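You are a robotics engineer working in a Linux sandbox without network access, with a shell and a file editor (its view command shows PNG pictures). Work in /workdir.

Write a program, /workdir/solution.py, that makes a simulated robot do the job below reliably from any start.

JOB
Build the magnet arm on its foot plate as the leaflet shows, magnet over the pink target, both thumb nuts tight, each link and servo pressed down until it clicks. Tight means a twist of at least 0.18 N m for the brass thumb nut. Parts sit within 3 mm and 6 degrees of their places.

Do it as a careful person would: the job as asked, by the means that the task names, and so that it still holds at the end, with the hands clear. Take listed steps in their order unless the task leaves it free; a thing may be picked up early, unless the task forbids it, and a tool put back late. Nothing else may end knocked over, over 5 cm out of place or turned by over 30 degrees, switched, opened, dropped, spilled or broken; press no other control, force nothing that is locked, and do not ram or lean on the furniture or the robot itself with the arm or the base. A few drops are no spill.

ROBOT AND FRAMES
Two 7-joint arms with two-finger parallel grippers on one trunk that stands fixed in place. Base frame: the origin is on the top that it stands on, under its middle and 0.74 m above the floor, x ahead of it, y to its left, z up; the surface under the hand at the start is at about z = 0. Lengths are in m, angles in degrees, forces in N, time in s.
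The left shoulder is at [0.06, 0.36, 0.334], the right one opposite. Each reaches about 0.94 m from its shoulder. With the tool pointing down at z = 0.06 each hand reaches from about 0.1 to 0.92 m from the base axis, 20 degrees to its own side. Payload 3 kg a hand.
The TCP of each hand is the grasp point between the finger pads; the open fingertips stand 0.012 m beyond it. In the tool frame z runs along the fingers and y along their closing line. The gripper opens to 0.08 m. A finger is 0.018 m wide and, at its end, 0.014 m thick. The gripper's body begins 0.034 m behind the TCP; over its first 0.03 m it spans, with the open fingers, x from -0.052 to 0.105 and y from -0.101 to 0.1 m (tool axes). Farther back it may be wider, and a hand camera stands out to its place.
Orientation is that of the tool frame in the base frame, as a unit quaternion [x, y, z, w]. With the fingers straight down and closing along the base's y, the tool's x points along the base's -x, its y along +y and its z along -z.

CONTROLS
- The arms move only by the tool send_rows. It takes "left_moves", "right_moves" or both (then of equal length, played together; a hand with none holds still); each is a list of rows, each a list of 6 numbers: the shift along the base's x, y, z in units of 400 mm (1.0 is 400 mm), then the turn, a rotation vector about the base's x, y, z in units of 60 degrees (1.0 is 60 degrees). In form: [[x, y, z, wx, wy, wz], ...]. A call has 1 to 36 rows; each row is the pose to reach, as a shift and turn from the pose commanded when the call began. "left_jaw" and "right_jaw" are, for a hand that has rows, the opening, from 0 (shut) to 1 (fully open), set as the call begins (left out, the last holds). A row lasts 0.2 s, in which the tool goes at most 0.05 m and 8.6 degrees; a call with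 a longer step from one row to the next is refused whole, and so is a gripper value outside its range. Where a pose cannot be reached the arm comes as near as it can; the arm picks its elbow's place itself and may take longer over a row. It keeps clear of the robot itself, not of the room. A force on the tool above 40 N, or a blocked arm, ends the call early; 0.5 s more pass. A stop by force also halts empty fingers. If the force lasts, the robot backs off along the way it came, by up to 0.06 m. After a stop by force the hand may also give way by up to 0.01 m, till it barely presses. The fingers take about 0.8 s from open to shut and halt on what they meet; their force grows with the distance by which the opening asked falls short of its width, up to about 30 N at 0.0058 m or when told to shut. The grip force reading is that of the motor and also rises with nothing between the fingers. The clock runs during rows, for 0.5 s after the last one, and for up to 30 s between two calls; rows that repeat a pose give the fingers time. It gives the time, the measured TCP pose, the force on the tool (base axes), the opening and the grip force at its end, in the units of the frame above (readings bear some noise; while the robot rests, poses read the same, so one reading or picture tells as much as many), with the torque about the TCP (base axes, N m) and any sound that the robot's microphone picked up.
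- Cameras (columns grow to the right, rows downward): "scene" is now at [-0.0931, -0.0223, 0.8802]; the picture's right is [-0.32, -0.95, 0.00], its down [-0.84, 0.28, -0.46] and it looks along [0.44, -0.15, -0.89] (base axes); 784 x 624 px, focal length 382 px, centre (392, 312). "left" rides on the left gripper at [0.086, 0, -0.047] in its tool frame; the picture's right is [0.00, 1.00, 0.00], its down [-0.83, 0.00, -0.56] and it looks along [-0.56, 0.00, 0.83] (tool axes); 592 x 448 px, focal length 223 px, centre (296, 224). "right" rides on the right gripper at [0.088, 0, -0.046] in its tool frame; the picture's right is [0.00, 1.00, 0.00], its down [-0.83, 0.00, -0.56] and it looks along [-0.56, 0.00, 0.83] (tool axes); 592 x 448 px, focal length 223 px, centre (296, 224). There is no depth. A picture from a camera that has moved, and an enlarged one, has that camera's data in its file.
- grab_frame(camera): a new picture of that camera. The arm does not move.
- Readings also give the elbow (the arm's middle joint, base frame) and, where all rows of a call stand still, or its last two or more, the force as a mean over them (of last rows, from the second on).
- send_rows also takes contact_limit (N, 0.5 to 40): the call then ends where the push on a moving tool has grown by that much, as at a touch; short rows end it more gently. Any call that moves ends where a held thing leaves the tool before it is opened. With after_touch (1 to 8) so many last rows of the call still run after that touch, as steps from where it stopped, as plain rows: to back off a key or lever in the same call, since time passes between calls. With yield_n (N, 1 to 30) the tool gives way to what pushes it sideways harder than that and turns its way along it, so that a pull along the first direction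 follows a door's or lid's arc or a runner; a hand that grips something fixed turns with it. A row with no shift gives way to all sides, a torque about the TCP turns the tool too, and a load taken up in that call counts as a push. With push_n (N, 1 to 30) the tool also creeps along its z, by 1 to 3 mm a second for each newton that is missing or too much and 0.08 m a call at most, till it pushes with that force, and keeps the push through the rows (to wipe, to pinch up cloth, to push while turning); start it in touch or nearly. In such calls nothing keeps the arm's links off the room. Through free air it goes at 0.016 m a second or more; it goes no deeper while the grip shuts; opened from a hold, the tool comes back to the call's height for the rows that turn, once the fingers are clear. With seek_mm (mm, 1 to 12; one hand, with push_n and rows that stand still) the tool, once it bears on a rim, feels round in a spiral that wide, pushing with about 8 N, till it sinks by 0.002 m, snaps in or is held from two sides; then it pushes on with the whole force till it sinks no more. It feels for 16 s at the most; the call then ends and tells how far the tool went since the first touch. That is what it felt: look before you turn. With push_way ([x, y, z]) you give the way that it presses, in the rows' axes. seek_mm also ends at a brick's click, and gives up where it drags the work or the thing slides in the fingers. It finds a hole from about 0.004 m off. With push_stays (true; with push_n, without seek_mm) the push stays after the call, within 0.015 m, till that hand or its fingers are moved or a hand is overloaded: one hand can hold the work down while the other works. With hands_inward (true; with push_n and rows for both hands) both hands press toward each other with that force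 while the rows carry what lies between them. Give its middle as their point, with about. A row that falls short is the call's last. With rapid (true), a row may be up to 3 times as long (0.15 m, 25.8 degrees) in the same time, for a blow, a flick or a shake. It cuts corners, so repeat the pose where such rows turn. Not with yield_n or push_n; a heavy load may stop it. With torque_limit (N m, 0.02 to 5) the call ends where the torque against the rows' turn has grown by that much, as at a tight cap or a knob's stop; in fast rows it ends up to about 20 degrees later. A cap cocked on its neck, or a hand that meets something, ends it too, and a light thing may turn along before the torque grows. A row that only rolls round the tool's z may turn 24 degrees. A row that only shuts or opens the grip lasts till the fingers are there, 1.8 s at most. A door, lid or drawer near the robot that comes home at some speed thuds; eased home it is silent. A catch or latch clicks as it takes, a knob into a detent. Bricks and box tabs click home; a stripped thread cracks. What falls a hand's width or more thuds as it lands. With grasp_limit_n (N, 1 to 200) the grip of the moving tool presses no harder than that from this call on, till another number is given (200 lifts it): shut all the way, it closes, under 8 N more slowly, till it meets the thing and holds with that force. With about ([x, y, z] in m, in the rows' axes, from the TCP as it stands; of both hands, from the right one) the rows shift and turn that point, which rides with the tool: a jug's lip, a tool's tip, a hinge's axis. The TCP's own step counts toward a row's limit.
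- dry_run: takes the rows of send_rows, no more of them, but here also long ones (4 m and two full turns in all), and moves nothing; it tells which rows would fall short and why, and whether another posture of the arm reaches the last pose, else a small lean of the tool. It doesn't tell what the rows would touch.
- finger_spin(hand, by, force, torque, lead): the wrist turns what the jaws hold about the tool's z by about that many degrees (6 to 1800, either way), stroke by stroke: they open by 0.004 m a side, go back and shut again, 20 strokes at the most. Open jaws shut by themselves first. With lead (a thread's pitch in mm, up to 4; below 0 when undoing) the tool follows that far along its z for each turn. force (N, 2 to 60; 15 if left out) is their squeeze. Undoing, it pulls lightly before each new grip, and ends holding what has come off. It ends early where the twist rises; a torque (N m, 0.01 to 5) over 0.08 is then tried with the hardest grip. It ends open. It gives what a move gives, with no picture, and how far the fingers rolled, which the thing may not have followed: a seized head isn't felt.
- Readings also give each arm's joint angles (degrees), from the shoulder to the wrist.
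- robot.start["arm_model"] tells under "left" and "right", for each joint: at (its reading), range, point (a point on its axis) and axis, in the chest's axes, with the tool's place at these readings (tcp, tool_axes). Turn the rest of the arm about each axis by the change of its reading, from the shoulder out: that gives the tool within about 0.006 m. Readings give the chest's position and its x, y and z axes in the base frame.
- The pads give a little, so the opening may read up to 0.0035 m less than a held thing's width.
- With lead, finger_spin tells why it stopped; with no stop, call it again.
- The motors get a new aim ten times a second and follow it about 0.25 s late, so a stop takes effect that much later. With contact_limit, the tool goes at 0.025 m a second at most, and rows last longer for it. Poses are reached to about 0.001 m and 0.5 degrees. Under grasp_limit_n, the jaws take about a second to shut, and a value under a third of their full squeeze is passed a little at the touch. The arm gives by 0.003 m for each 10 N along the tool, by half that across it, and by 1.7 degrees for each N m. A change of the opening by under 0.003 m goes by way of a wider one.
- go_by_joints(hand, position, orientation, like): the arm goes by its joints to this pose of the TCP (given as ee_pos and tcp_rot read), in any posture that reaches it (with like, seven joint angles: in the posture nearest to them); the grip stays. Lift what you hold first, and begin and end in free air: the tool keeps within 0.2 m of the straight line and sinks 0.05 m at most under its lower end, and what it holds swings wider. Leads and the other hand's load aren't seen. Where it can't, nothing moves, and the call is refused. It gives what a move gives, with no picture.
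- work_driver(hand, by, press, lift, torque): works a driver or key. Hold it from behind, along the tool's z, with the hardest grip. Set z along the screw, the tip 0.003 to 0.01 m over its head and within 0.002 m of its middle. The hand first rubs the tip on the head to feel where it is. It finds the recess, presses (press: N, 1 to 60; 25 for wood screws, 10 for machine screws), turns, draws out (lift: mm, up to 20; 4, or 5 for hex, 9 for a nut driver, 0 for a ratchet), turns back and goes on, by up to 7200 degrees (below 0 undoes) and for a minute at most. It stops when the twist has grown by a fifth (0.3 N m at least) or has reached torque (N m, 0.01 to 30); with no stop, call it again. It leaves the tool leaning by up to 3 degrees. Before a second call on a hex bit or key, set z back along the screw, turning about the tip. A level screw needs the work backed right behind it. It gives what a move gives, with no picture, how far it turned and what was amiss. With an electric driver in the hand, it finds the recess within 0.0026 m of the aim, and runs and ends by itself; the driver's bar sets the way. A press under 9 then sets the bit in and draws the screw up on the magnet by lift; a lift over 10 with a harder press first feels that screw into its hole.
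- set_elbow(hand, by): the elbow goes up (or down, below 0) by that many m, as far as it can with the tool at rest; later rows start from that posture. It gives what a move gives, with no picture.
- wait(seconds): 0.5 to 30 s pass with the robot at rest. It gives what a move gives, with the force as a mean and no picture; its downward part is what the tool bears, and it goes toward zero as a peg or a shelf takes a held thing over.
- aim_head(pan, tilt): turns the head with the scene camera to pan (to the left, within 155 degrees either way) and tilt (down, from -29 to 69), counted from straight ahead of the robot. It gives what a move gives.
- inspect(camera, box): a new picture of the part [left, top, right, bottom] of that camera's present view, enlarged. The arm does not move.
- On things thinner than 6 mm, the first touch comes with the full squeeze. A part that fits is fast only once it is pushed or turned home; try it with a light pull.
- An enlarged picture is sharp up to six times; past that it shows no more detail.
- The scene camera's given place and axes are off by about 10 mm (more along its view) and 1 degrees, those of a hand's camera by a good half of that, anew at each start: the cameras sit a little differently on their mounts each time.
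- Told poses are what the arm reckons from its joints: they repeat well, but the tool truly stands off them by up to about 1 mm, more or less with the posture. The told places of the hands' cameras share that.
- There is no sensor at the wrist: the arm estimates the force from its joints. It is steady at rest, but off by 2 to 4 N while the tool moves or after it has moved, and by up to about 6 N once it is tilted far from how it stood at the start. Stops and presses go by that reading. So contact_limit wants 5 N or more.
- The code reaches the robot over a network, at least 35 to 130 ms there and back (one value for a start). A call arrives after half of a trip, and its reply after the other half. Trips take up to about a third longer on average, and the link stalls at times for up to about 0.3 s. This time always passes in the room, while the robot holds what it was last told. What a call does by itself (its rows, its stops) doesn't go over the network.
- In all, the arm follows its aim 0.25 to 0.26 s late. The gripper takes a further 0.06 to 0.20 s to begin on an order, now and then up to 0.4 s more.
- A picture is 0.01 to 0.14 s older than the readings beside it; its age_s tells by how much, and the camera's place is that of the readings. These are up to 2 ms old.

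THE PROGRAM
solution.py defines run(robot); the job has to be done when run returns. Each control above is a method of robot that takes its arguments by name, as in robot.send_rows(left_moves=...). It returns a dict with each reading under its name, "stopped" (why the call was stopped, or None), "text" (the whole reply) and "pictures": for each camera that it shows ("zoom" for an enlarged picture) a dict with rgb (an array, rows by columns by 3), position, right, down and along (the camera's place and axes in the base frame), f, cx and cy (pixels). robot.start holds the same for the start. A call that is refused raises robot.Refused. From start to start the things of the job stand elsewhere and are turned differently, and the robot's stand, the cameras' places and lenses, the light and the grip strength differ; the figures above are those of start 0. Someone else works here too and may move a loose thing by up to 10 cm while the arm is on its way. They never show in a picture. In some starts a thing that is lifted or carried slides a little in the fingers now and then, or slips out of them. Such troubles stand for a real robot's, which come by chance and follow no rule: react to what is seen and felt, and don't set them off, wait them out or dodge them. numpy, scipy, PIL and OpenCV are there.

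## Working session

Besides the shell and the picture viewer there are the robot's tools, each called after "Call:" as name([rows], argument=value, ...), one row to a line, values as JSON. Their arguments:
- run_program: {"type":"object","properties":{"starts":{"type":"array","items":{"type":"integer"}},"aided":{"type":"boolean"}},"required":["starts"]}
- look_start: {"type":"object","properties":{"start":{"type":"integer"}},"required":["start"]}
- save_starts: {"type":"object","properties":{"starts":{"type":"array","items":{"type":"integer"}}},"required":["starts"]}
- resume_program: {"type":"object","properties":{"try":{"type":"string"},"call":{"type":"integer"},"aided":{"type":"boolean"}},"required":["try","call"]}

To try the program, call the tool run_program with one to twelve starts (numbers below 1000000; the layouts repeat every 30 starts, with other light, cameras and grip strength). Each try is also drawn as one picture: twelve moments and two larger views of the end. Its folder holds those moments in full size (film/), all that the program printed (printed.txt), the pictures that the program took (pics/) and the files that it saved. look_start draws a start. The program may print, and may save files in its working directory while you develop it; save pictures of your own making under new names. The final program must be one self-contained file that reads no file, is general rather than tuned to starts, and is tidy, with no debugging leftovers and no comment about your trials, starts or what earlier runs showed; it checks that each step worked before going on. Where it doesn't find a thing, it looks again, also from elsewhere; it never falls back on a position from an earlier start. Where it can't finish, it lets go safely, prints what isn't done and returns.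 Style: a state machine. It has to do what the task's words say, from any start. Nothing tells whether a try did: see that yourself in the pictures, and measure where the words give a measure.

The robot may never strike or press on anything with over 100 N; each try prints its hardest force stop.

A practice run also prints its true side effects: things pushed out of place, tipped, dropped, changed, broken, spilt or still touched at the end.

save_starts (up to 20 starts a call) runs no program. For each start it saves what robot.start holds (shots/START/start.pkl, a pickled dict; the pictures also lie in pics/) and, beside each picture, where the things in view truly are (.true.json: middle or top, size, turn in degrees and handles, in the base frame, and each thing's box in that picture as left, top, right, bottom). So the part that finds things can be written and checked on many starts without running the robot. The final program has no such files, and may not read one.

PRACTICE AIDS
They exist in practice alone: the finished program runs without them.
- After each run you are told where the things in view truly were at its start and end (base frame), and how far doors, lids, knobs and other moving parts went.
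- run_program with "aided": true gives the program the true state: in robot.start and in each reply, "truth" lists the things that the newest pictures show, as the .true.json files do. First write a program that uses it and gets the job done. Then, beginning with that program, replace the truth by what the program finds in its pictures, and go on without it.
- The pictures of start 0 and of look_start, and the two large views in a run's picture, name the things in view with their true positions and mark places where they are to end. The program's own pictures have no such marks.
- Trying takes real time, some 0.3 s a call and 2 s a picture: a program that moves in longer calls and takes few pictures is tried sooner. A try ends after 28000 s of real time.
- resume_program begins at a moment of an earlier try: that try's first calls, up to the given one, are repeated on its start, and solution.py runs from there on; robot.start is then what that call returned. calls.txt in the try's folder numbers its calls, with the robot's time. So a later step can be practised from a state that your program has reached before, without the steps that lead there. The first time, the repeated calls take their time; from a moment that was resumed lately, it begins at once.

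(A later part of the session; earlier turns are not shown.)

```bash
cd /workdir; cat src/k_planner.py; cat dev/lg.sh dev/rep.py dev/r3.py; ls runs | tail -15
```

```text
# ---------------------------------------------------------------- choosing hands, grips and places

@dataclass
class Plan:
    """A hand takes a thing to a goal: the seat of a step, or (with no step) a place on the table."""
    thing: Thing
    arm: Arm
    grip: Grip
    goal: np.ndarray
    settled: np.ndarray
    step: Step | None
    cost: float
    short: float = 0.0
    retreat: np.ndarray | None = None

    @property
    def hover(self):
        """How high over its goal the thing is looked at."""
        return hover_over(self.step)


def hover_over(step):
    return max(0.06, step.depth * MM + 0.03) if step else 0.04


def first(plans):
    return next(filter(None, plans), None)


def cheapest(plans, among=None):
    return min(islice(filter(None, plans), among), key=lambda plan: plan.cost, default=None)


def easier(plan, than):
    return plan if plan and plan.cost < than.cost - 12 else None


class Planner:
    """Decides what to move next. Plans that went wrong are liked less from then on."""

    def __init__(self, rig, scene):
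        self.rig, self.scene = rig, scene
        self.setbacks, self.bad_places, self.random = Counter(), [], np.random.default_rng(0)

    def spaces(self, without, until=0, snug=False):
        return [self.scene.space(arm, without, until, 0.5 * MM, snug) for arm in self.rig.arms]

    def dislike(self, plan, blame=1.0):
        self.setbacks[plan.arm, plan.grip] += 6 * blame
        self.setbacks[plan.arm, plan.thing.kind] += 2 * blame
        if blame == 1 and not plan.step:
            self.bad_places.append(plan.goal[:3, 3])

    def picks(self, thing, grips, spaces, bound, useful=bool):
        """The ways to take a thing, each with its cost, as long as one could still cost less than bound()."""
        poses = {grip: thing.pose @ grip.pose for grip in grips}
        costs = {grip: grip.cost + lean(pose) / 10 for grip, pose in poses.items()
                 if lean(pose) < 62 and table_room(pose, grip.opening) > 0 and useful(grip)}
        for grip in sorted(costs, key=costs.get):
            if costs[grip] > bound():
                return
            for space in spaces:
                access = space.approach(thing, grip)
                if access:
                    cost = costs[grip] + access.cost + self.setbacks[space.arm, grip] + self.setbacks[space.arm, thing.kind]
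                    if not (grip.loose or self.scene.has_entered(thing)):
                        cost += space.lift_cost(poses[grip], access.joints, grip, thing.kind)
                    if cost < math.inf:
                        yield space, grip, cost

    def pick_cost(self, thing, until=0, without=(), useful=bool):
        least, spaces = math.inf, self.spaces([thing, *without], until)
        for *_, cost in islice(self.picks(thing, thing.grips, spaces, lambda: least - 8, useful), 20):
            least = min(least, cost)
        return least

    def transfer(self, thing, goals, step, spaces, spaces_at_goal):
        """The best plan that takes a thing to one of the goals(grip), or None."""
        best, compared, at_goal = None, 0, dict(zip(spaces, spaces_at_goal))

        def bound():
            return best.cost if best else math.inf

        for space, grip, cost in self.picks(thing, thing.grips, spaces, lambda: bound() - 9, goals):
            for goal in goals(grip):
                pose = goal.pose @ grip.pose
                total = cost + goal.cost + lean(pose) / 10
                stroke = raised(pose, goal.short), raised(pose, hover_over(step))
                access = total < bound() and at_goal[space].access(*stroke, grip.opening)
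                if access and total + access.cost < bound():
                    best = Plan(thing, space.arm, grip, goal.pose, goal.settled, step, total + access.cost, goal.short)
            compared += bool(best)
            if compared > 16:
                break
        return best

    def seat_is_free(self, thing, without=()):
        """Whether a hand will have room at a thing's seat, for a nut all the way round."""
        number = self.scene.step_of(thing)
        step, seats = STEPS[number], thing.kind.alike(self.scene.seat(number))
        spaces, grips = self.spaces([thing, *without], number, True), [grip for grip in thing.kind.grips if grip.seats]
        if step.finish is Finish.TIGHTEN:
            return min(spaces[0].hand_room(seat @ grips[0].pose, grips[0].width + 8 * MM) for seat in seats) > MM
        return any(space.access(seat @ grip.pose, raised(seat @ grip.pose, hover_over(step)), grip.opening)
                   for grip, seat, space in product(grips, seats, spaces))

    def install(self, thing, without=()):
        """The best plan that takes a thing straight to its seat when its step is due, or None."""
        number = self.scene.step_of(thing)
        seats = thing.kind.alike(self.scene.seat(number))
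        shorts = [short for short in (0, 8, 16, 32) if not short or (not thing.upright and short < STEPS[number].depth - 30)]

        def goals(grip):
            return [Goal(seat, seat, short / 4, short * MM) for short, seat in product(shorts, seats)
                    if grip.seats and lean(seat @ grip.pose) < 78]

        spaces = [self.spaces([thing, *without], number, snug) for snug in (False, True)]
        return self.transfer(thing, goals, STEPS[number], *spaces)

    def neighbours(self, thing, place):
        """The other parts near a place that could be moved, the nearest first."""
        distance = {other: math.dist(other.middle[:2], place[:2]) for other in self.scene.loose
                    if other is not thing and other.kind is not BLOCK and not (other.kind is CORE and other.upright)}
        return [other for other in sorted(distance, key=distance.get) if distance[other] < 0.2]

    def seat_neighbours(self, thing):
        return self.neighbours(thing, self.scene.seat(self.scene.step_of(thing))[:3, 3])

    def places(self, thing):
        """Places on the table for a thing, how far it stays clear of all else there, and how little each is liked:
        they should be roomy, near it, and not near the tower, the walls or the arms' feet."""
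        scene, places = self.scene, Ground.PLACES[::10, ::10].reshape(-1, 3)
        obstacles = np.r_[scene.obstacles([thing]), scene.obstacles([thing], len(STEPS)), MAST, self.rig.feet]
        taken = (~grown(scene.bare, 12) | (Ground.X[:, None] < 0.06)).astype(np.uint8)
        for x, y, _, radius in obstacles[obstacles[:, 2] < 0.3]:
            cv2.circle(taken, (round((y - Ground.Y[0]) / Ground.CELL), round((x - Ground.X[0]) / Ground.CELL)),
                       math.ceil(radius / Ground.CELL), 1, -1)
        room = cv2.distanceTransform(1 - taken, cv2.DIST_L2, 5)[::10, ::10].ravel() * Ground.CELL - thing.shape.radius
        cost = 0.06 * np.linalg.norm(places - thing.middle, axis=1) - np.minimum(room, 0.09)
        cost += 0.5 * np.maximum(0, 0.2 - scene.walls.room(places))
        shunned = [(arm.kinematics.shoulder, 0.28) for arm in self.rig.arms] + [(scene.built[0].pose[:3, 3], 0.17)]
        for centre, radius in shunned:
            cost += 0.5 * np.maximum(0, radius - np.linalg.norm(places[:, :2] - centre[:2], axis=1))
        order = np.argsort(cost)
        return places[order], room[order], cost[order]

    def clearings(self, thing):
        """The best free places for a thing, well apart from each other and from those that did not work."""
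        places, room, _ = self.places(thing)
        passed, chosen = [thing.middle] + self.bad_places, []
        for place in places[room > 0.01]:
            if len(chosen) < 12 and min(math.dist(place[:2], other[:2]) for other in passed + chosen) > 0.05:
                chosen.append(place)
        return chosen

    def prospect(self, thing, ignored):
        """The cost of a thing's next move: to its seat or, if it has fallen over, to a less tilted rest."""
        plan, rests = self.install(thing, ignored), thing.kind.rests_up_to(tilt(thing.pose) - 7)
        return min(plan.cost if plan else math.inf, self.pick_cost(
            thing, 0, ignored, lambda grip: any(thing.kind.landing(grip, rest) for rest in rests)))

    def move_to(self, thing, place, rest, spaces, ignored):
        """A plan that lays a thing in a rest at a place, turned so that it can go on from there; or None."""
        turns = [frame(place) @ turn("z", heading(thing.pose) + yaw) for yaw in range(0, 360, 30)]
        twins = [np.eye(4)] + [turn("z", 180)] * (thing.kind.folds == 2 and rest == 0)

        def goals(grip):
            landing = thing.kind.landing(grip, rest)
            return [landing.moved(motion) for motion in turns] if landing else []

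        found = []
        for _ in range(4):
            plan = self.transfer(thing, goals, None, spaces, spaces)
            if not plan:
                break
            onward = self.prospect(Thing(thing.kind, plan.settled).laid(), ignored)
            if onward < math.inf:
                found.append(replace(plan, cost=plan.cost + max(0, onward - 15)))
            if onward < 22:
                break
            used = plan.settled @ inverse(thing.kind.landing(plan.grip, rest).settled)
            turns = [motion for motion in turns if min(gap(motion @ twin, used)[1] for twin in twins) > 45]
        return cheapest(found)

    def relocation(self, thing, righting=-10):
        """A plan that moves a thing to a clearing, where it lies less tilted by `righting` degrees or more; or None."""
        rests = thing.kind.rests_up_to(tilt(thing.pose) - righting)
        if not rests or self.pick_cost(thing) == math.inf:
            return None
        spaces, places = self.spaces([thing]), self.clearings(thing)
        ignored = [thing] + ([] if self.seat_is_free(thing) else self.seat_neighbours(thing))
        return first(cheapest((self.move_to(thing, place, rest, spaces, ignored) for place in places), 3)
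                     for rest in rests)

    def tug(self, thing):
        """A plan that drags a thing out of a tight spot to a better place nearby, and tips it if it lies askew."""
        places, _, costs = self.places(thing)
        shifts, askew = (places - thing.middle) * (1, 1, 0), (tilt(thing.pose) + 45) % 90 - 45
        tip = math.copysign(0.3, askew) * (abs(askew) > 20) * unit(np.cross(thing.pose[:3, 2], UP))
        tipped = thing.kind.grounded(frame(thing.middle) @ twist(np.r_[0, 0, 0, tip]) @ frame(-thing.middle) @ thing.pose)
        distance = np.linalg.norm(shifts, axis=1)
        better = tip.any() | ((distance > 0.025) & (costs < costs[distance.argmin()] - 0.008))
        wanted = np.flatnonzero((distance < 0.22) & better)
        wanted = wanted[np.sort(thinned(shifts[wanted], 0.035))]
        best, grips = None, thing.loose_grips(self.random)
        for space, grip, cost in islice(self.picks(thing, grips, self.spaces([thing]), lambda: 30), 60):
            joints = space.approach(thing, grip).joints
            for shift, extra in zip(shifts[wanted], 200 * (costs[wanted] - costs.min())):
                if best and cost + extra > best.cost:
                    break
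                if space.can_tug(thing, grip, joints, shift):
                    goal = frame(shift) @ tipped
                    if space.hand_room(raised(goal @ grip.pose, TUG_LIFT), grip.opening) < 0:
                        goal, extra = thing.kind.grounded(frame(shift) @ thing.pose), extra + 15
                    best = cheapest([best, Plan(thing, space.arm, grip, goal, goal, None, cost + extra)])
        return best

    def make_room(self, near, helps):
        """A plan that moves one of some parts, or the first of several, whose going helps; or None."""
        groups = [[other] for other in near] + [near[:count] for count in range(2, len(near) + 1)]
        return first(first(map(self.relocation, group)) for group in groups if helps(group))

    def make_room_at(self, thing):
        stuck = self.pick_cost(thing) == math.inf
        return self.make_room(self.neighbours(thing, thing.middle), lambda group: (
            self.pick_cost(thing, 0, group) < math.inf if stuck else self.install(thing, group)))

    def rescue(self):
        """A plan that moves a part which the growing arm would soon put out of reach, or None."""
        for thing in self.scene.loose:
            number = self.scene.step_of(thing)
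            if len(self.scene.built) < number < len(STEPS):
                later = self.pick_cost(thing, number)
                if later > 18 and self.pick_cost(thing) < later - 6:
                    plan = self.relocation(thing)
                    if plan:
                        return plan
        return None

    def options(self, due):
        """Plans for the parts that are due (None where there is no such plan), the best sort first."""
        due = [thing for thing in due if self.scene.over_seat(thing) < math.inf] or due
        yield self.rescue()
        if not self.seat_is_free(due[0]):
            yield self.make_room(self.seat_neighbours(due[0]), partial(self.seat_is_free, due[0]))
        standing, lying = [thing for thing in due if thing.upright], [thing for thing in due if not thing.upright]
        plan = (cheapest(map(self.install, standing)) or first(self.relocation(thing, 7) for thing in lying)
                or cheapest(map(self.install, lying)) or first(map(self.relocation, due)))
        if plan and plan.cost > 28 and plan.step:
            yield easier(self.relocation(plan.thing), plan)
        if plan and plan.cost > 28 and self.pick_cost(plan.thing) > 28:
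            yield easier(self.tug(plan.thing), plan)
        yield plan
        yield first(map(self.make_room_at, due))
        yield first(map(self.tug, due))

    def next_plan(self, due):
        """The best plan, with smaller margins around things only if there is no other; or None."""
        for self.scene.caution in (1.0, 0.3, 0.0):
            plan = first(self.options(due))
            if plan:
                return plan
        return None
# lg.sh run from to
awk -v a=${2:-0} -v b=${3:-99999} '$1>=a && $1<=b' /workdir/runs/$1/log.txt | grep -v "neighbour\| top \|reconcile\|== \(GRASP\|ALIGN\|INSERT\|PRESS\|RELEASE\|CHOOSE\|APPROACH\|RECOVER\|TIGHTEN\)\| sight " | sed -e 's/; the commanded pose now lies.*got//' -e 's/the force on the tool changed by as much as was asked/TOUCH/' -e 's/ at \[[^]]*\] [-0-9.]* / /' -e 's/stopped in row/row/' -e 's/ px.mm / x/' -e 's/ score / /' -e 's/   */ /g' -e 's/brass thumb //' -e 's/ magnet / /' -e "s/'//g" | cut -c1-${4:-210}
"""replay recorded replies offline: job,state=replay(run, 'ck name')"""
from dbg import *
import glob,json
from mont import mont
class Done(BaseException): pass
class Replay:
    class Refused(Exception): pass
    def __init__(s,run,n):
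        s.run=run; s.rec={}; f=open(f'{run}/rec.pkl','rb')
        try:
            while True: r=pickle.load(f); s.rec[r[0]]=r
        except EOFError: pass
        files=sorted(glob.glob(f'{run}/pics/*.png'),key=lambda p:int(os.path.basename(p).split('_')[0])); s.files={}; want=[(k,c) for k,r in sorted(s.rec.items()) if k>min(s.rec) and r[3] for c in r[3]['pictures']]
        s.files=dict(zip(want[::-1],files[::-1]))
        s.n=n; s.start=s.reply(min(s.rec))
    def reply(s,n):
        r=s.rec[n][3]
        if r is None: raise s.Refused('recorded')
        r=dict(r); r['pictures']={k:dict(v) for k,v in r['pictures'].items()}
        for k,v in r['pictures'].items():
            g=s.files.get((n,k)) or f'{s.run}/pics/000_{k}.png'
            v['rgb']=cv2.imread(g)[:,:,::-1].copy() if os.path.exists(g) else None
        return r
    def __getattr__(s,control):
        def f(**k):
            s.n+=1
            if s.n not in s.rec or s.rec[s.n][1]!=control: raise Done(f'{s.n} wanted {control} {k}')
            return s.reply(s.n)
        return f
class Show(Log):
    def __init__(s,robot,n):
        s.f=sys.stdout; s.n=n; s.truth=[]; s.r={'clock':0}; s.short=[]; s.troubles=[]; s.k=0; s.fits=[]
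    def save(s,*a): pass
    def state(s,job,state): s.log('==',state.name)
    def found(s,camera,view,kind,fit,**k):
        s.fits.append((view,kind,fit)); os.makedirs('/tmp/w/ov',exist_ok=True); d=os.getcwd(); os.chdir('/tmp/w'); Log.found(s,camera,view,kind,fit,**k); os.chdir(d)
def load(run,ck,show=True):
    run='/workdir/runs/'+run; n=int(ck.split('_')[0]); R=Replay(run,n)
    if show: DEV[0]=Show(R,n)
    return loads(open(f'{run}/ck/{ck}.z','rb').read(),R)
_load=load
def load(run,ck,show=True):
    j=_load(run,ck,show); sc=j.scene
    if not hasattr(sc,'walls'): sc.walls=Walls(sc.wall,max(l.corners[:,0].max() for l in sc.leaflets))
    return j
def run(robot):
    inject(robot,{0:.14,10:.25,11:.4})
    insert=Job.insert; r=np.random.default_rng(int(robot.start['pictures']['left']['rgb'][::9,::9].sum()))
    def ins(j):
        if j.plan.step.kind is BRACKET and j.tries==1:
            b=r.uniform(.5,1.8)*MM*turn('z',r.uniform(0,360))[:3,0]; j.plan.goal=frame(b)@j.plan.goal; DEV[0].log('BIAS',b*1000)
        return insert(j)
    Job.insert=ins
    drive(robot,stop=lambda job,state: (state is State.RECOVER and job.effort[job.due]>12) or DEV[0].r['clock']>1500)
032_start100
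033_start100
034_start100
035_start120
035_start122
035_start125
035_start126
035_start128
035_start129
035_start131
035_start132
035_start134
035_start135
035_start137
035_start138
```

```bash
cd /workdir; grep -n "BIAS" -A7 runs/035_start1*/log.txt | grep "BIAS\|mouth\|seek\|push\|slide" | cut -c1-170 | sed 's/runs.035_start//; s/.log.txt//' | head -60; sh dev/lg.sh 035_start137 590 730 200
```

```text
120:366:563 822s BIAS [0.9,1.2,0.]
120-370-570 828s    mouth off [0.5,-0.5,11.1] rot [-0.325,-0.043,0.073] F [-1.1,-1.3,1.5] T [0.15,-0.11,-0.07] w 29.5
120-371-571 830s    seek off [0.2,-0.6,10.7] rot [-0.165,-0.207,0.073] F [-0.5,-5.4,8.1] T [0.11,-0.01,-0.15] w 29.5
122:309:502 726s BIAS [0.457,0.83,0.]
122-313-508 732s    mouth off [0.5,-0.6,10.7] rot [-0.142,-0.094,-0.009] F [-2.,1.,0.9] T [-0.29,-0.21,0.04] w 29.4
122-314-509 734s    seek off [0.9,-1.,9.9] rot [0.018,-0.093,-0.03] F [-1.2,-3.2,8.] T [-0.33,0.09,-0.01] w 29.4
122-316-515 740s    mouth off [-0.2,-0.8,2.2] rot [-0.143,0.067,-0.009] F [0.2,-1.1,-0.3] T [-0.09,0.16,0.01] w 29.4
125:329:508 719s BIAS [-1.5,-0.1,0.]
125-333-516 728s    mouth off [-0.2,0.2,10.8] rot [-0.05,0.297,-0.131] F [-0.6,-2.5,1.9] T [0.38,-0.03,0.18] w 29.4
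125-334-517 729s    seek off [0.,-0.2,10.1] rot [0.032,0.378,-0.131] F [-0.6,-2.6,7.1] T [0.19,-0.1,0.16] w 29.4
125-336-523 735s    mouth off [0.7,-0.7,3.6] rot [0.111,-0.19,-0.131] F [0.4,-0.9,1.7] T [0.24,0.14,0.19] w 29.4
126:330:521 772s BIAS [0.1,-1.3,0.]
126-334-528 779s    mouth off [0.5,-0.1,9.] rot [-0.114,0.242,0.324] F [-0.3,4.2,1.] T [-0.23,0.07,0.16] w 68.4
126-337-529 780s    slide off [0.7,-0.1,9.3] rot [-0.113,0.227,0.211] F [0.4,1.6,0.9] T [-0.09,0.13,0.07] w 68.4
129:311:506 706s BIAS [0.5,-1.3,0.]
129-314-516 715s    mouth off [0.2,-0.2,6.4] rot [0.209,-0.049,0.14] F [-0.4,-0.7,0.3] T [-0.13,0.02,0.04] w 29.4
129-317-517 716s    slide off [0.261,-0.181,-0.127] rot [-0.035,0.194,0.302] F [-1.3,2.5,0.2] T [-0.02,-0.13,0.03] w 29.4
131:334:517 738s BIAS [-0.466,-0.252,0.]
131-338-524 745s    mouth off [0.5,-0.4,8.4] rot [-0.037,0.244,0.205] F [-0.5,-1.,-0.9] T [0.05,-0.08,-0.07] w 68.4
131-341-525 747s    slide off [0.768,-0.545,-0.413] rot [0.088,-0.354,0.05] F [-0.2,-3.4,1.2] T [-0.12,-0.15,-0.09] w 68.5
132:314:502 709s BIAS [0.571,-0.878,0.]
132-317-509 716s    mouth off [0.1,0.2,6.4] rot [-0.146,0.456,0.191] F [-0.1,0.3,-0.3] T [-0.13,0.07,0.15] w 29.7
132-320-510 718s    slide off [0.083,-0.356,0.201] rot [-0.064,0.375,0.191] F [-2.6,1.3,2.2] T [-0.03,-0.3,0.01] w 29.7
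134:349:523 758s BIAS [-0.956,0.53,0.]
134-353-533 768s    mouth off [0.5,-0.7,10.6] rot [-0.269,-0.01,-0.179] F [0.,1.1,2.1] T [-0.42,0.01,0.05] w 29.6
134-354-534 770s    seek off [0.,-0.,3.5] rot [-0.269,-0.01,-0.179] F [-0.5,-0.2,2.9] T [-0.3,-0.01,0.] w 29.6
137:309:473 689s BIAS [1.4,-0.1,0.]
137-313-483 700s    mouth off [0.3,-0.3,9.4] rot [-0.255,-0.339,-0.26] F [0.2,-0.4,-1.4] T [-0.05,0.04,-0.07] w 68.4
137-316-484 701s    slide off [0.4,-0.5,9.2] rot [-0.255,-0.339,-0.26] F [1.2,-1.5,0.9] T [0.06,0.17,0.05] w 68.4
138:355:541 784s BIAS [0.91,0.183,0.]
138-358-548 792s    mouth off [-0.1,-0.,5.7] rot [-0.171,0.314,-0.155] F [-0.7,1.3,2.7] T [-0.01,-0.09,0.08] w 29.2
138-361-549 793s    slide off [-0.051,-0.189,0.614] rot [-0.172,0.152,-0.154] F [-0.7,0.2,2.7] T [-0.14,-0.02,0.05] w 29.2
590 843s fit right steel core 0.46 n361 x5.2 tilt 87.3 err [1.7,-0.7,1.8] yaw -26.9 truetilt 87
590 843s PLAN steel core right grip p113 lean 12>-75 tilt 87>0>0 cost 16.5 short 0.008 caution 1.0 from [0.478,-0.399] to [0.355,-0.106,0.178]
596 852s fit right steel core 0.63 n384 x3.7 tilt 87.3 err [1.3,0.2,0.3] yaw 27.1 truetilt 87
599 855s fit right steel core 0.64 n384 x4.3 tilt 87.2 err [1.1,0.1,0.1] yaw 24.7 truetilt 87
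601 858s down off [0.08,0.266,-0.312] 0.3deg F [2.4,-1.7,-1.] T [0.17,0.35,-0.06] w 25.2
602 859s shut off [0.08,0.266,-0.212] 0.3deg F [2.5,-2.,-1.5] T [0.2,0.39,-0.12] w 13.2 0.014
607 870s fit right steel core 0.72 n320 x2.9 tilt 0.3 err [0.263,0.067,-0.649] yaw 0.1 moved [-0.2,0.2,0.2,0.9,3.1,-3.7]
607 870s fit right red coil 0.65 n176 x2.3 tilt 0.3 err [-1.4,-0.8,-0.9] yaw 11.3 moved [1.1,-0.7,-0.5,-5.6,-2.1,-0.]
611 874s fit right steel core 0.76 n330 x4.5 tilt 0.7 err [-0.281,0.378,0.45] yaw -0.4 truetilt 1 moved [-0.9,-0.2,0.1,8.8,5.1,3.]
616 879s over off [-0.2,0.2,78.1] rot [-0.016,-0.004,-0.299] F [-0.1,-0.1,-1.2] T [0.16,-0.22,-0.03] w 13.2
617 881s mouth off [0.3,0.4,68.7] rot [0.002,0.064,-0.322] F [-1.5,-0.7,-2.2] T [0.18,-0.12,0.08] w 13.2
618 885s slide off [0.6,0.2,7.] rot [-0.016,-0.004,-0.299] F [0.5,0.4,0.4] T [0.18,-0.22,0.25] w 13.2
621 887s fit right steel core 0.83 n78 x5.3 tilt 0.1 err [2.9,2.1,-1.9] yaw 0.2 moved [-3.4,0.9,-0.9,0.7,-1.6,21.6]
621 887s TROUBLE the steel core does not sit in its seat
624 891s == SEARCH 
652 920s fit left steel core 0.79 n47 x2.3 tilt 0.8 err [3.3,-0.6,1.5] yaw -9.1 seat 1
657 920s PLAN MOVE steel core left grip LOOSE lean 32>32 tilt 87>87>87 cost 17.1 short 0.0 caution 1.0 from [0.218,-0.388] to [0.18,-0.173,0.003]
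662 939s fit left steel core 0.02 n380 x3.9 tilt 87.3 err [-136.5,-241.5,-216.1] yaw 27.3
662 939s TROUBLE the steel core is not where it was
665 944s == SEARCH 
700 980s fit right steel core 0.62 n201 x2.7 tilt 0.5 err [1.4,0.9,0.4] yaw 0.0 seat 1
700 980s PLAN steel core left grip 2 lean 0>0 tilt 1>0>0 cost 10.7 short 0.0 caution 1.0 from [0.356,-0.107] to [0.355,-0.106,0.178]
707 993s fit left steel core 0.51 n133 x5.8 tilt 1.3 err [2.1,0.5,0.7] yaw -0.1
710 996s fit left steel core 0.49 n173 x6.2 tilt 1.4 err [2.3,0.9,1.4] yaw 0.8
712 999s down off [0.206,-0.489,-0.291] 0.1deg F [1.,-1.,2.7] T [0.21,0.03,0.03] w 24.4
713 1001s shut off [0.006,-0.089,-0.391] 0.5deg F [0.,2.1,1.2] T [0.19,-0.09,0.06] w 12.0 0.0131
714 1002s send_rows {contact_limit: 6} row 1 (left hand): TOUCH
714 1002s slide off [2.7,-0.1,1.5] rot [0.4,1.6,2.] F [0.4,1.8,2.] T [0.15,0.01,0.08] w 12.0
717 1005s fit left steel core 0.51 n174 x6.2 tilt 0.3 err [1.,-0.6,1.] yaw 0.8 moved [3.,3.,1.6,4.5,-0.1,9.8]
717 1005s TROUBLE the steel core does not sit in its seat
720 1009s == SEARCH 
722 1009s fit left steel core 0.43 n133 x4.3 tilt 2.7 err [0.4,1.1,0.7] yaw -0.7 seat 1
```

```bash
cd /workdir; ls runs/035_start137; cat dev/dbg.py | head -120; sh dev/lg.sh 035_start137 440 590 200
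```

```text
calls.txt
ck
film
film.png
log.txt
ov
pics
printed.txt
rec.pkl
solution.py
from build import *
import build, pickle, time, traceback, os, zlib, io, resource
np.set_printoptions(precision=2,suppress=True,linewidth=220)
NAMED={}
for k,v in vars(build).items():
    if isinstance(v,Kind):
        NAMED[k]=v; NAMED[k+'.shape']=v.shape
        for i,g in enumerate(v.grips): NAMED[f'{k}.{i}']=g
        for i,g in enumerate(v.pinches): NAMED[f'{k}.p{i}']=g
for i,s in enumerate(STEPS): NAMED[f'step{i}']=s
IDS={id(v):k for k,v in NAMED.items()}
def dumps(job):
    class P(pickle.Pickler):
        def persistent_id(s,o):
            if o is job.rig.robot: return 'robot'
            if isinstance(o,np.ndarray) and o.ndim==3 and o.shape[0]>200 and o.shape[2]==3: return 'none'
            return IDS.get(id(o))
    b=io.BytesIO(); P(b).dump(job); return zlib.compress(b.getvalue(),1)
def loads(data,robot):
    class U(pickle.Unpickler):
        def persistent_load(s,k): return robot if k=='robot' else None if k=='none' else NAMED[k]
    return U(io.BytesIO(zlib.decompress(data))).load()
def overlay(view,items,im=None,col=(0,255,0)):
    im=view.rgb.copy() if im is None else im
    for shape,pose in items:
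        _,p=shape.seen_from(carry(inverse(pose),view.eye),2)
        u=np.round(view.pixels(carry(pose,p))).astype(int); u=u[view.shows(u,1)]
        im[u[:,1],u[:,0]]=col; im[u[:,1],u[:,0]+1]=col
    return im
def fmt(x):
    if isinstance(x,(float,np.floating)): return f'{x:.3g}'
    if isinstance(x,np.ndarray): return np.array2string(x,precision=3 if np.abs(x).max(initial=0)<1 else 1,separator=',').replace(' ','')
    if isinstance(x,(list,tuple)): return '['+','.join(map(fmt,x))+']'
    return str(x)
class Log(Debug):
    def __init__(s,robot,n=0,stop=None):
        s.f=open('log.txt','w'); s.n=n; s.truth=robot.start.get('truth') or []; s.r=robot.start; s.stop=stop; s.job=None; s.k=0; s.short=[]; s.troubles=[]; s.cpu=time.process_time()
        os.makedirs('ck',exist_ok=True); os.makedirs('ov',exist_ok=True); s.rec=open('rec.pkl','wb'); s.save(0,'start',{},robot.start)
    def save(s,n,control,args,reply):
        if reply: reply=dict(reply,pictures={k:{a:b for a,b in v.items() if a!='rgb'} for k,v in (reply.get('pictures') or {}).items()})
        pickle.dump((n,control,args,reply),s.rec); s.rec.flush()
    def log(s,*a):
        print(f"{s.n} {s.r['clock']:.0f}s",*map(fmt,a),file=s.f,flush=True)
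        if a[0]=='TROUBLE': s.short.append(f'[{s.n} {a[1]}]'); s.troubles.append(a[1])
    def call(s,control,args,reply):
        s.n+=1; s.save(s.n,control,args,reply)
        if reply is None: return s.log('  refused',control)
        if 'clock' in reply: s.r=reply
        if reply.get('truth') and reply.get('pictures'): s.truth=reply['truth']
        notes=[l for l in reply['text'].splitlines() if l.startswith('heard') or control in('finger_spin',) and ('roll' in l or 'turn' in l)]
        if reply.get('stopped') or notes: s.log('  ',control,{k:v for k,v in args.items() if 'moves' not in k and k not in('position','like','orientation')},reply.get('stopped'),*notes)
    def true(s,name,centre):
        T=s.truth['things'] if isinstance(s.truth,dict) else s.truth
        T=[t for t in T if t['name']==name]
        return min(T,key=lambda t:math.dist(t['centre'],centre)) if T else None
    def found(s,camera,view,kind,fit,**k):
        real={CORE_IN_BLOCK:BLOCK}.get(kind,kind); c=carry(fit.pose,real.shape.middle); t=s.true('drilled wood block' if real is BLOCK else kind.name,c); e=''
        if t:
            w=360/min(kind.folds,12); e=f"err {fmt((c-t['centre'])*1000)} yaw {(heading(fit.pose)-t['yaw']+w/2)%w-w/2:.1f}"+(f" truetilt {t['tilt']}" if t['tilt'] else '')
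        s.k+=1; name=f"{s.n:04d}_{s.k%10}_{kind.name.split()[0]}"
        s.log(' fit',camera.name,kind.name,f'score {fit.score:.2f} n{fit.count} px/mm {view.scale(c)/1000:.1f} at',c,f'{heading(fit.pose):.1f} tilt {math.degrees(math.acos(np.clip(fit.pose[2,2],-1,1))):.1f}',e,*[f'{a} {fmt(b)}' for a,b in k.items()])
        if 'neighbour' not in k or fit.score<.45: cv2.imwrite(f'ov/{name}.jpg',overlay(view,[(kind.shape,fit.pose)])[:,:,::-1],[1,92])
    def state(s,job,state):
        s.job=job; now=time.process_time(); s.log('==',state.name,f'(cpu {now-s.cpu:.1f})' if now-s.cpu>1.5 else '')
        open(f'ck/{s.n}_{state.name}.z','wb').write(dumps(job)); s.cpu=time.process_time()
        if s.stop and s.stop(job,state): raise SystemExit
    def plan(s,p):
        g=p.grip; t=f"{'' if p.step else 'MOVE '}{p.thing.kind.name} {p.arm.name} grip {IDS.get(id(g),'x.LOOSE').split('.')[1]} lean {math.degrees(math.asin(np.clip((p.thing.pose@g.pose)[2,0],-1,1))):.0f}>{math.degrees(math.asin(np.clip((p.goal@g.pose)[2,0],-1,1))):.0f} tilt {tilt(p.thing.pose):.0f}>{tilt(p.goal):.0f}>{tilt(p.settled):.0f} cost {p.cost:.1f} short {p.short} caution {s.job.scene.caution}"
        s.log('PLAN',t,'from',p.thing.pose[:2,3],'to',p.goal[:3,3]); s.short.append(('' if p.step else 'TUG-' if g.loose else 'MOVE-')+p.thing.kind.name.split()[0])
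    def error(s,e):
        if not isinstance(e,Trouble): traceback.print_exc(file=s.f); s.short.append('[!!EXCEPTION]')
    def force(s,arm):
        return 'F '+fmt(arm.read('ft_force'))+' T '+fmt(arm.read('wrist_torque'))+f' w {arm.width*1000:.1f}'
    def pose(s,tag,arm,pose,*a):
        s.log('  ',tag,'off',(arm.pose[:3,3]-pose[:3,3])*1000,f'{gap(arm.pose,pose)[1]:.1f}deg',s.force(arm),*a)
    def seat(s,tag,job):
        arm,g=job.plan.arm,job.plan.goal; h=arm.held.pose; six=untwist(inverse(g)@h)
        s.log('  ',tag,'off',(h[:3,3]-g[:3,3])*1000,'rot',np.degrees(six[3:]),s.force(arm))
def drive(robot,stop=None,resume=None,patch=None):
    n=int(os.path.basename(resume).split('_')[0]) if resume else 0
    L=DEV[0]=Log(robot,n,stop)
    try:
        if resume:
            job=loads(open(resume,'rb').read(),robot); job.rig.readings=robot.start if 'clock' in robot.start else job.rig.readings
            if patch: patch(job)
            job.run(State[os.path.basename(resume).split('_',1)[1][:-2]])
        else: Job(robot).run()
    except SystemExit: pass
    except Exception: traceback.print_exc(limit=-3,file=sys.stdout); traceback.print_exc(file=L.f)
    print(' '.join(L.short)[-900:],f"| built {len(L.job.scene.built)-1} t {L.r['clock']:.0f} calls {L.n} cpu {time.process_time():.0f} mem {resource.getrusage(0).ru_maxrss//1000}")
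import sys
def inject(robot,odds,phases=('climb','swing','swing','hover'),seed=None):
    """practice only: let go of a carried part on purpose, once for each chosen step"""
    r=np.random.default_rng(int(robot.start['pictures']['scene']['rgb'][::9,::9].sum()) if seed is None else seed)
    todo={n:r.choice(phases) for n in range(1,12) if r.uniform()<odds.get(n,odds.get(0,0))}
    swing,travel=Arm.swing,Space.travel
    def phase(arm):
        j=DEV[0].job
        return todo.get(j.due) if arm.load and j.plan and j.plan.step else None
    def drop(arm,ph):
        del todo[DEV[0].job.due]; DEV[0].log('DROP',ph,arm.load.kind.name,arm.held.middle); DEV[0].short.append('<'+ph+'>')
        arm.rig.call('send_rows',**arm.moves(np.zeros((2,6))),**{arm.name+'_jaw':min(1,(arm.width+.012)/.08)}); arm.jaws(0)
    def sw(arm,joints,pose):
        ph=phase(arm)
        if ph=='climb': drop(arm,ph)
        if ph=='swing':
            j=arm.joints+r.uniform(.25,.9)*(joints-arm.joints); swing(arm,j,arm.kinematics.pose(j)); drop(arm,ph)
        swing(arm,joints,pose)
    def tr(space,goal,joints):
        travel(space,goal,joints)
        if phase(space.arm): drop(space.arm,'hover')
    Arm.swing,Space.travel=sw,tr
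442 655s fit right yellow link 0.76 n1016 x3.5 tilt 0.5 err [0.,1.1,1.1] yaw -0.1 truetilt 1 moved [0.,0.2,-0.7,10.,-0.2,3.2]
442 655s fit right elbow servo 0.67 n220 x1.7 tilt 0.2 err [0.,1.6,-0.2] yaw 1.0 moved [-1.3,-0.4,0.3,3.8,-1.6,12.3]
446 659s fit right yellow link 0.78 n1022 x3.5 tilt 0.2 err [-0.1,1.1,0.9] yaw 0.7 moved [-0.2,-0.4,0.1,1.3,0.3,-0.3]
451 663s over off [-0.2,0.8,23.9] rot [-0.003,0.161,0.343] F [0.8,0.8,0.] T [-0.2,0.09,-0.03] w 28.4
452 665s mouth off [0.2,0.5,14.7] rot [-0.083,0.242,0.18] F [2.,-1.1,0.6] T [-0.05,0.15,-0.01] w 28.4
453 667s send_rows {contact_limit: 6} row 5 (right hand): TOUCH heard: snap
453 667s slide off [0.8,-0.2,1.7] rot [0.078,-0.083,0.182] F [0.6,-3.4,0.2] T [-0.1,0.04,-0.03] w 28.4
456 670s fit right yellow link 0.83 n1224 x3.1 tilt 0.2 err [0.149,0.33,0.742] yaw 0.6 moved [1.1,0.7,1.1,0.,4.3,2.5]
456 670s PLAN blue bracket right grip 15 lean -0>0 tilt 0>0>0 cost 8.2 short 0.0 caution 1.0 from [0.457,-0.246] to [0.355,-0.086,0.23]
462 677s fit right blue bracket 0.76 n676 x5.7 tilt 0.5 err [1.,0.4,0.5] yaw -0.4
465 679s fit right blue bracket 0.80 n657 x6.5 tilt 0.5 err [0.673,0.421,0.534] yaw -0.4
467 682s down off [0.211,-0.191,0.866] 0.2deg F [2.4,-0.9,-1.7] T [-0.05,0.23,-0.09] w 80.0
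468 684s shut off [0.211,0.109,0.866] 0.4deg F [2.3,-1.9,-0.6] T [0.01,0.26,-0.01] w 68.4 0.069
473 689s fit right blue bracket 0.66 n512 x5.1 tilt 0.3 err [0.334,0.969,0.697] yaw -0.5 moved [-0.3,-0.2,0.6,4.7,3.4,13.9]
473 689s fit right yellow link 0.75 n937 x3.2 tilt 0.2 err [0.2,0.2,1.1] yaw 0.6 moved [0.,0.6,1.7,2.4,3.3,5.6]
473 689s BIAS [1.4,-0.1,0.]
477 693s fit right blue bracket 0.73 n512 x6.3 tilt 0.5 err [1.2,0.6,0.6] yaw -0.7 truetilt 1 moved [0.1,-0.2,0.2,5.2,-0.9,8.5]
482 697s over off [-0.1,-0.2,14.9] rot [-0.255,-0.339,-0.26] F [0.8,-2.1,-1.3] T [0.01,0.02,0.] w 68.4
483 700s send_rows {contact_limit: 6} row 6 (right hand): TOUCH
483 700s mouth off [0.3,-0.3,9.4] rot [-0.255,-0.339,-0.26] F [0.2,-0.4,-1.4] T [-0.05,0.04,-0.07] w 68.4
484 701s send_rows {contact_limit: 6} row 3 (right hand): TOUCH
484 701s slide off [0.4,-0.5,9.2] rot [-0.255,-0.339,-0.26] F [1.2,-1.5,0.9] T [0.06,0.17,0.05] w 68.4
485 702s push0.4 off [0.3,-0.5,8.9] rot [-0.138,-0.224,0.197] F [1.4,-2.6,4.7] T [-0.02,0.36,0.02] w 68.4
486 704s send_rows {push_n: 8.399999999999999, push_way: [0, 0, -1]} None heard: snap
486 704s push0.7 off [-0.11,-0.659,-0.762] rot [-0.368,-0.225,0.199] F [-0.5,-5.9,9.] T [-0.04,0.23,0.21] w 68.4
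489 707s fit right blue bracket 0.72 n624 x6.3 tilt 0.6 err [0.6,0.7,1.2] yaw -0.5 moved [-0.1,-0.8,-0.,10.8,0.3,16.7]
489 707s PLAN red coil left grip 7 lean -1>0 tilt 1>0>0 cost 4.5 short 0.0 caution 1.0 from [0.422,0.365] to [0.355,-0.106,0.2]
497 718s fit left red coil 0.80 n341 x6.1 tilt 0.2 err [1.3,0.1,-0.5] yaw 13.0
500 720s fit left red coil 0.77 n357 x7.0 tilt 0.4 err [1.3,0.3,-0.] yaw 13.0
502 723s down off [-0.378,-0.427,0.536] 0.5deg F [-0.6,-1.4,1.2] T [0.06,-0.16,-0.02] w 38.4
503 724s shut off [-0.278,-0.427,0.636] 0.6deg F [-0.6,-1.4,1.] T [0.04,-0.19,-0.01] w 25.6 0.027
508 731s fit left red coil 0.70 n320 x2.9 tilt 0.7 err [0.9,-1.6,0.8] yaw 13.2 truetilt 1 moved [-0.5,1.4,1.,-7.5,-6.9,-0.]
508 731s fit left blue bracket 0.71 n573 x2.4 tilt 0.4 err [0.599,-0.748,0.501] yaw 0.1 moved [1.5,1.5,1.,-4.1,-6.,32.4]
512 735s fit left red coil 0.73 n319 x6.3 tilt 0.2 err [0.809,-0.946,0.764] yaw 12.9 truetilt 1 moved [0.3,-0.2,-0.2,-0.5,4.4,-0.]
515 738s over off [-0.3,-0.1,44.6] rot [0.014,-0.239,-0.169] F [0.5,-0.8,0.2] T [0.08,-0.12,-0.12] w 25.6
516 740s mouth off [-0.4,-0.1,35.8] rot [0.014,-0.239,-0.169] F [1.2,-1.7,0.] T [0.06,-0.05,-0.05] w 25.6
517 742s slide off [0.11,-0.865,0.065] rot [0.124,-0.27,-0.169] F [0.6,-1.3,3.4] T [0.18,0.01,-0.1] w 25.6
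520 745s fit left red coil 0.84 n210 x6.6 tilt 0.1 err [1.5,-1.7,0.7] yaw 13.1 moved [0.3,0.3,0.1,-0.7,-1.5,-0.]
520 745s PLAN steel core left grip 12 lean -15>-15 tilt 0>0>0 cost 10.6 short 0.0 caution 1.0 from [0.315,-0.386] to [0.355,-0.106,0.178]
524 750s fit left steel core 0.59 n226 x4.9 tilt 0.9 err [2.2,0.6,1.2] yaw 0.4
524 750s PLAN steel core left grip 17 lean -14>-15 tilt 1>0>0 cost 12.1 short 0.0 caution 1.0 from [0.315,-0.385] to [0.355,-0.106,0.178]
528 754s fit left steel core 0.60 n228 x4.9 tilt 0.9 err [2.5,-0.1,0.9] yaw 0.1
531 756s fit left steel core 0.64 n206 x5.4 tilt 1.3 err [3.,0.1,1.2] yaw -0.1
533 759s down off [-0.062,0.163,0.192] 0.2deg F [0.7,-1.3,1.5] T [0.28,0.11,0.09] w 24.8
534 760s shut off [-0.062,0.263,-0.208] 0.1deg F [0.5,-1.5,1.1] T [0.27,0.07,0.13] w 11.6 0.0131
536 763s DROP swing steel core [0.327,-0.355,0.145]
537 764s send_rows {left_jaw: 0.295} None heard: thud
538 766s TROUBLE the steel core slipped out of the left hand
541 770s == SEARCH 
547 770s PLAN MOVE steel core right grip LOOSE lean 22>22 tilt 87>87>87 cost 9.2 short 0.0 caution 1.0 from [0.38,-0.29] to [0.522,-0.36,0.003]
554 789s fit right steel core 0.66 n384 x3.8 tilt 86.3 err [1.3,0.5,0.8] yaw 29.0 truetilt 87
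557 791s fit right steel core 0.64 n350 x4.4 tilt 85.7 err [1.,0.5,1.1] yaw 26.6 truetilt 87
559 794s down off [-0.159,0.305,-0.42] 0.3deg F [1.9,-0.5,0.] T [0.16,0.1,-0.12] w 16.8
559 794s == TUG 
560 797s shut off [0.,0.,0.] 0.0deg F [1.5,-0.1,0.] T [0.18,0.06,-0.06] w 5.2 0.00622
563 806s tugged off [-0.6,-0.6,3.9] 0.3deg F [1.4,0.2,-0.3] T [-0.11,0.07,-0.06] w 5.2
568 814s == SEARCH 
571 814s PLAN MOVE steel core right grip p25 lean 3>3 tilt 87>87>87 cost 7.7 short 0.0 caution 1.0 from [0.522,-0.36] to [0.479,-0.398,0.003]
575 822s fit right steel core 0.59 n369 x4.5 tilt 86.2 err [0.9,0.1,1.8] yaw 29.2 truetilt 87
578 825s fit right steel core 0.72 n361 x5.8 tilt 86.5 err [0.2,0.1,1.8] yaw 29.6 truetilt 87
580 828s down off [-0.31,0.435,-0.542] 0.1deg F [0.9,-2.2,-0.4] T [0.22,0.05,-0.15] w 25.2
581 829s shut off [-0.41,0.535,-0.442] 0.1deg F [1.,-1.7,0.5] T [0.21,0.08,-0.12] w 13.2 0.014
584 836s fit right steel core 0.74 n278 x6.3 tilt 87.1 err [1.2,-0.3,0.5] yaw -18.9 truetilt 88 moved [-0.9,0.2,1.,14.4,-0.7,6.6]
584 836s == SET_DOWN 
587 840s send_rows {contact_limit: 6} row 4 (right hand): TOUCH
587 840s set off [0.67,0.153,0.736] 0.3deg F [1.,-0.8,0.1] T [0.02,0.05,-0.1] w 13.2
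590 843s fit right steel core 0.46 n361 x5.2 tilt 87.3 err [1.7,-0.7,1.8] yaw -26.9 truetilt 87
590 843s PLAN steel core right grip p113 lean 12>-75 tilt 87>0>0 cost 16.5 short 0.008 caution 1.0 from [0.478,-0.399] to [0.355,-0.106,0.178]
```

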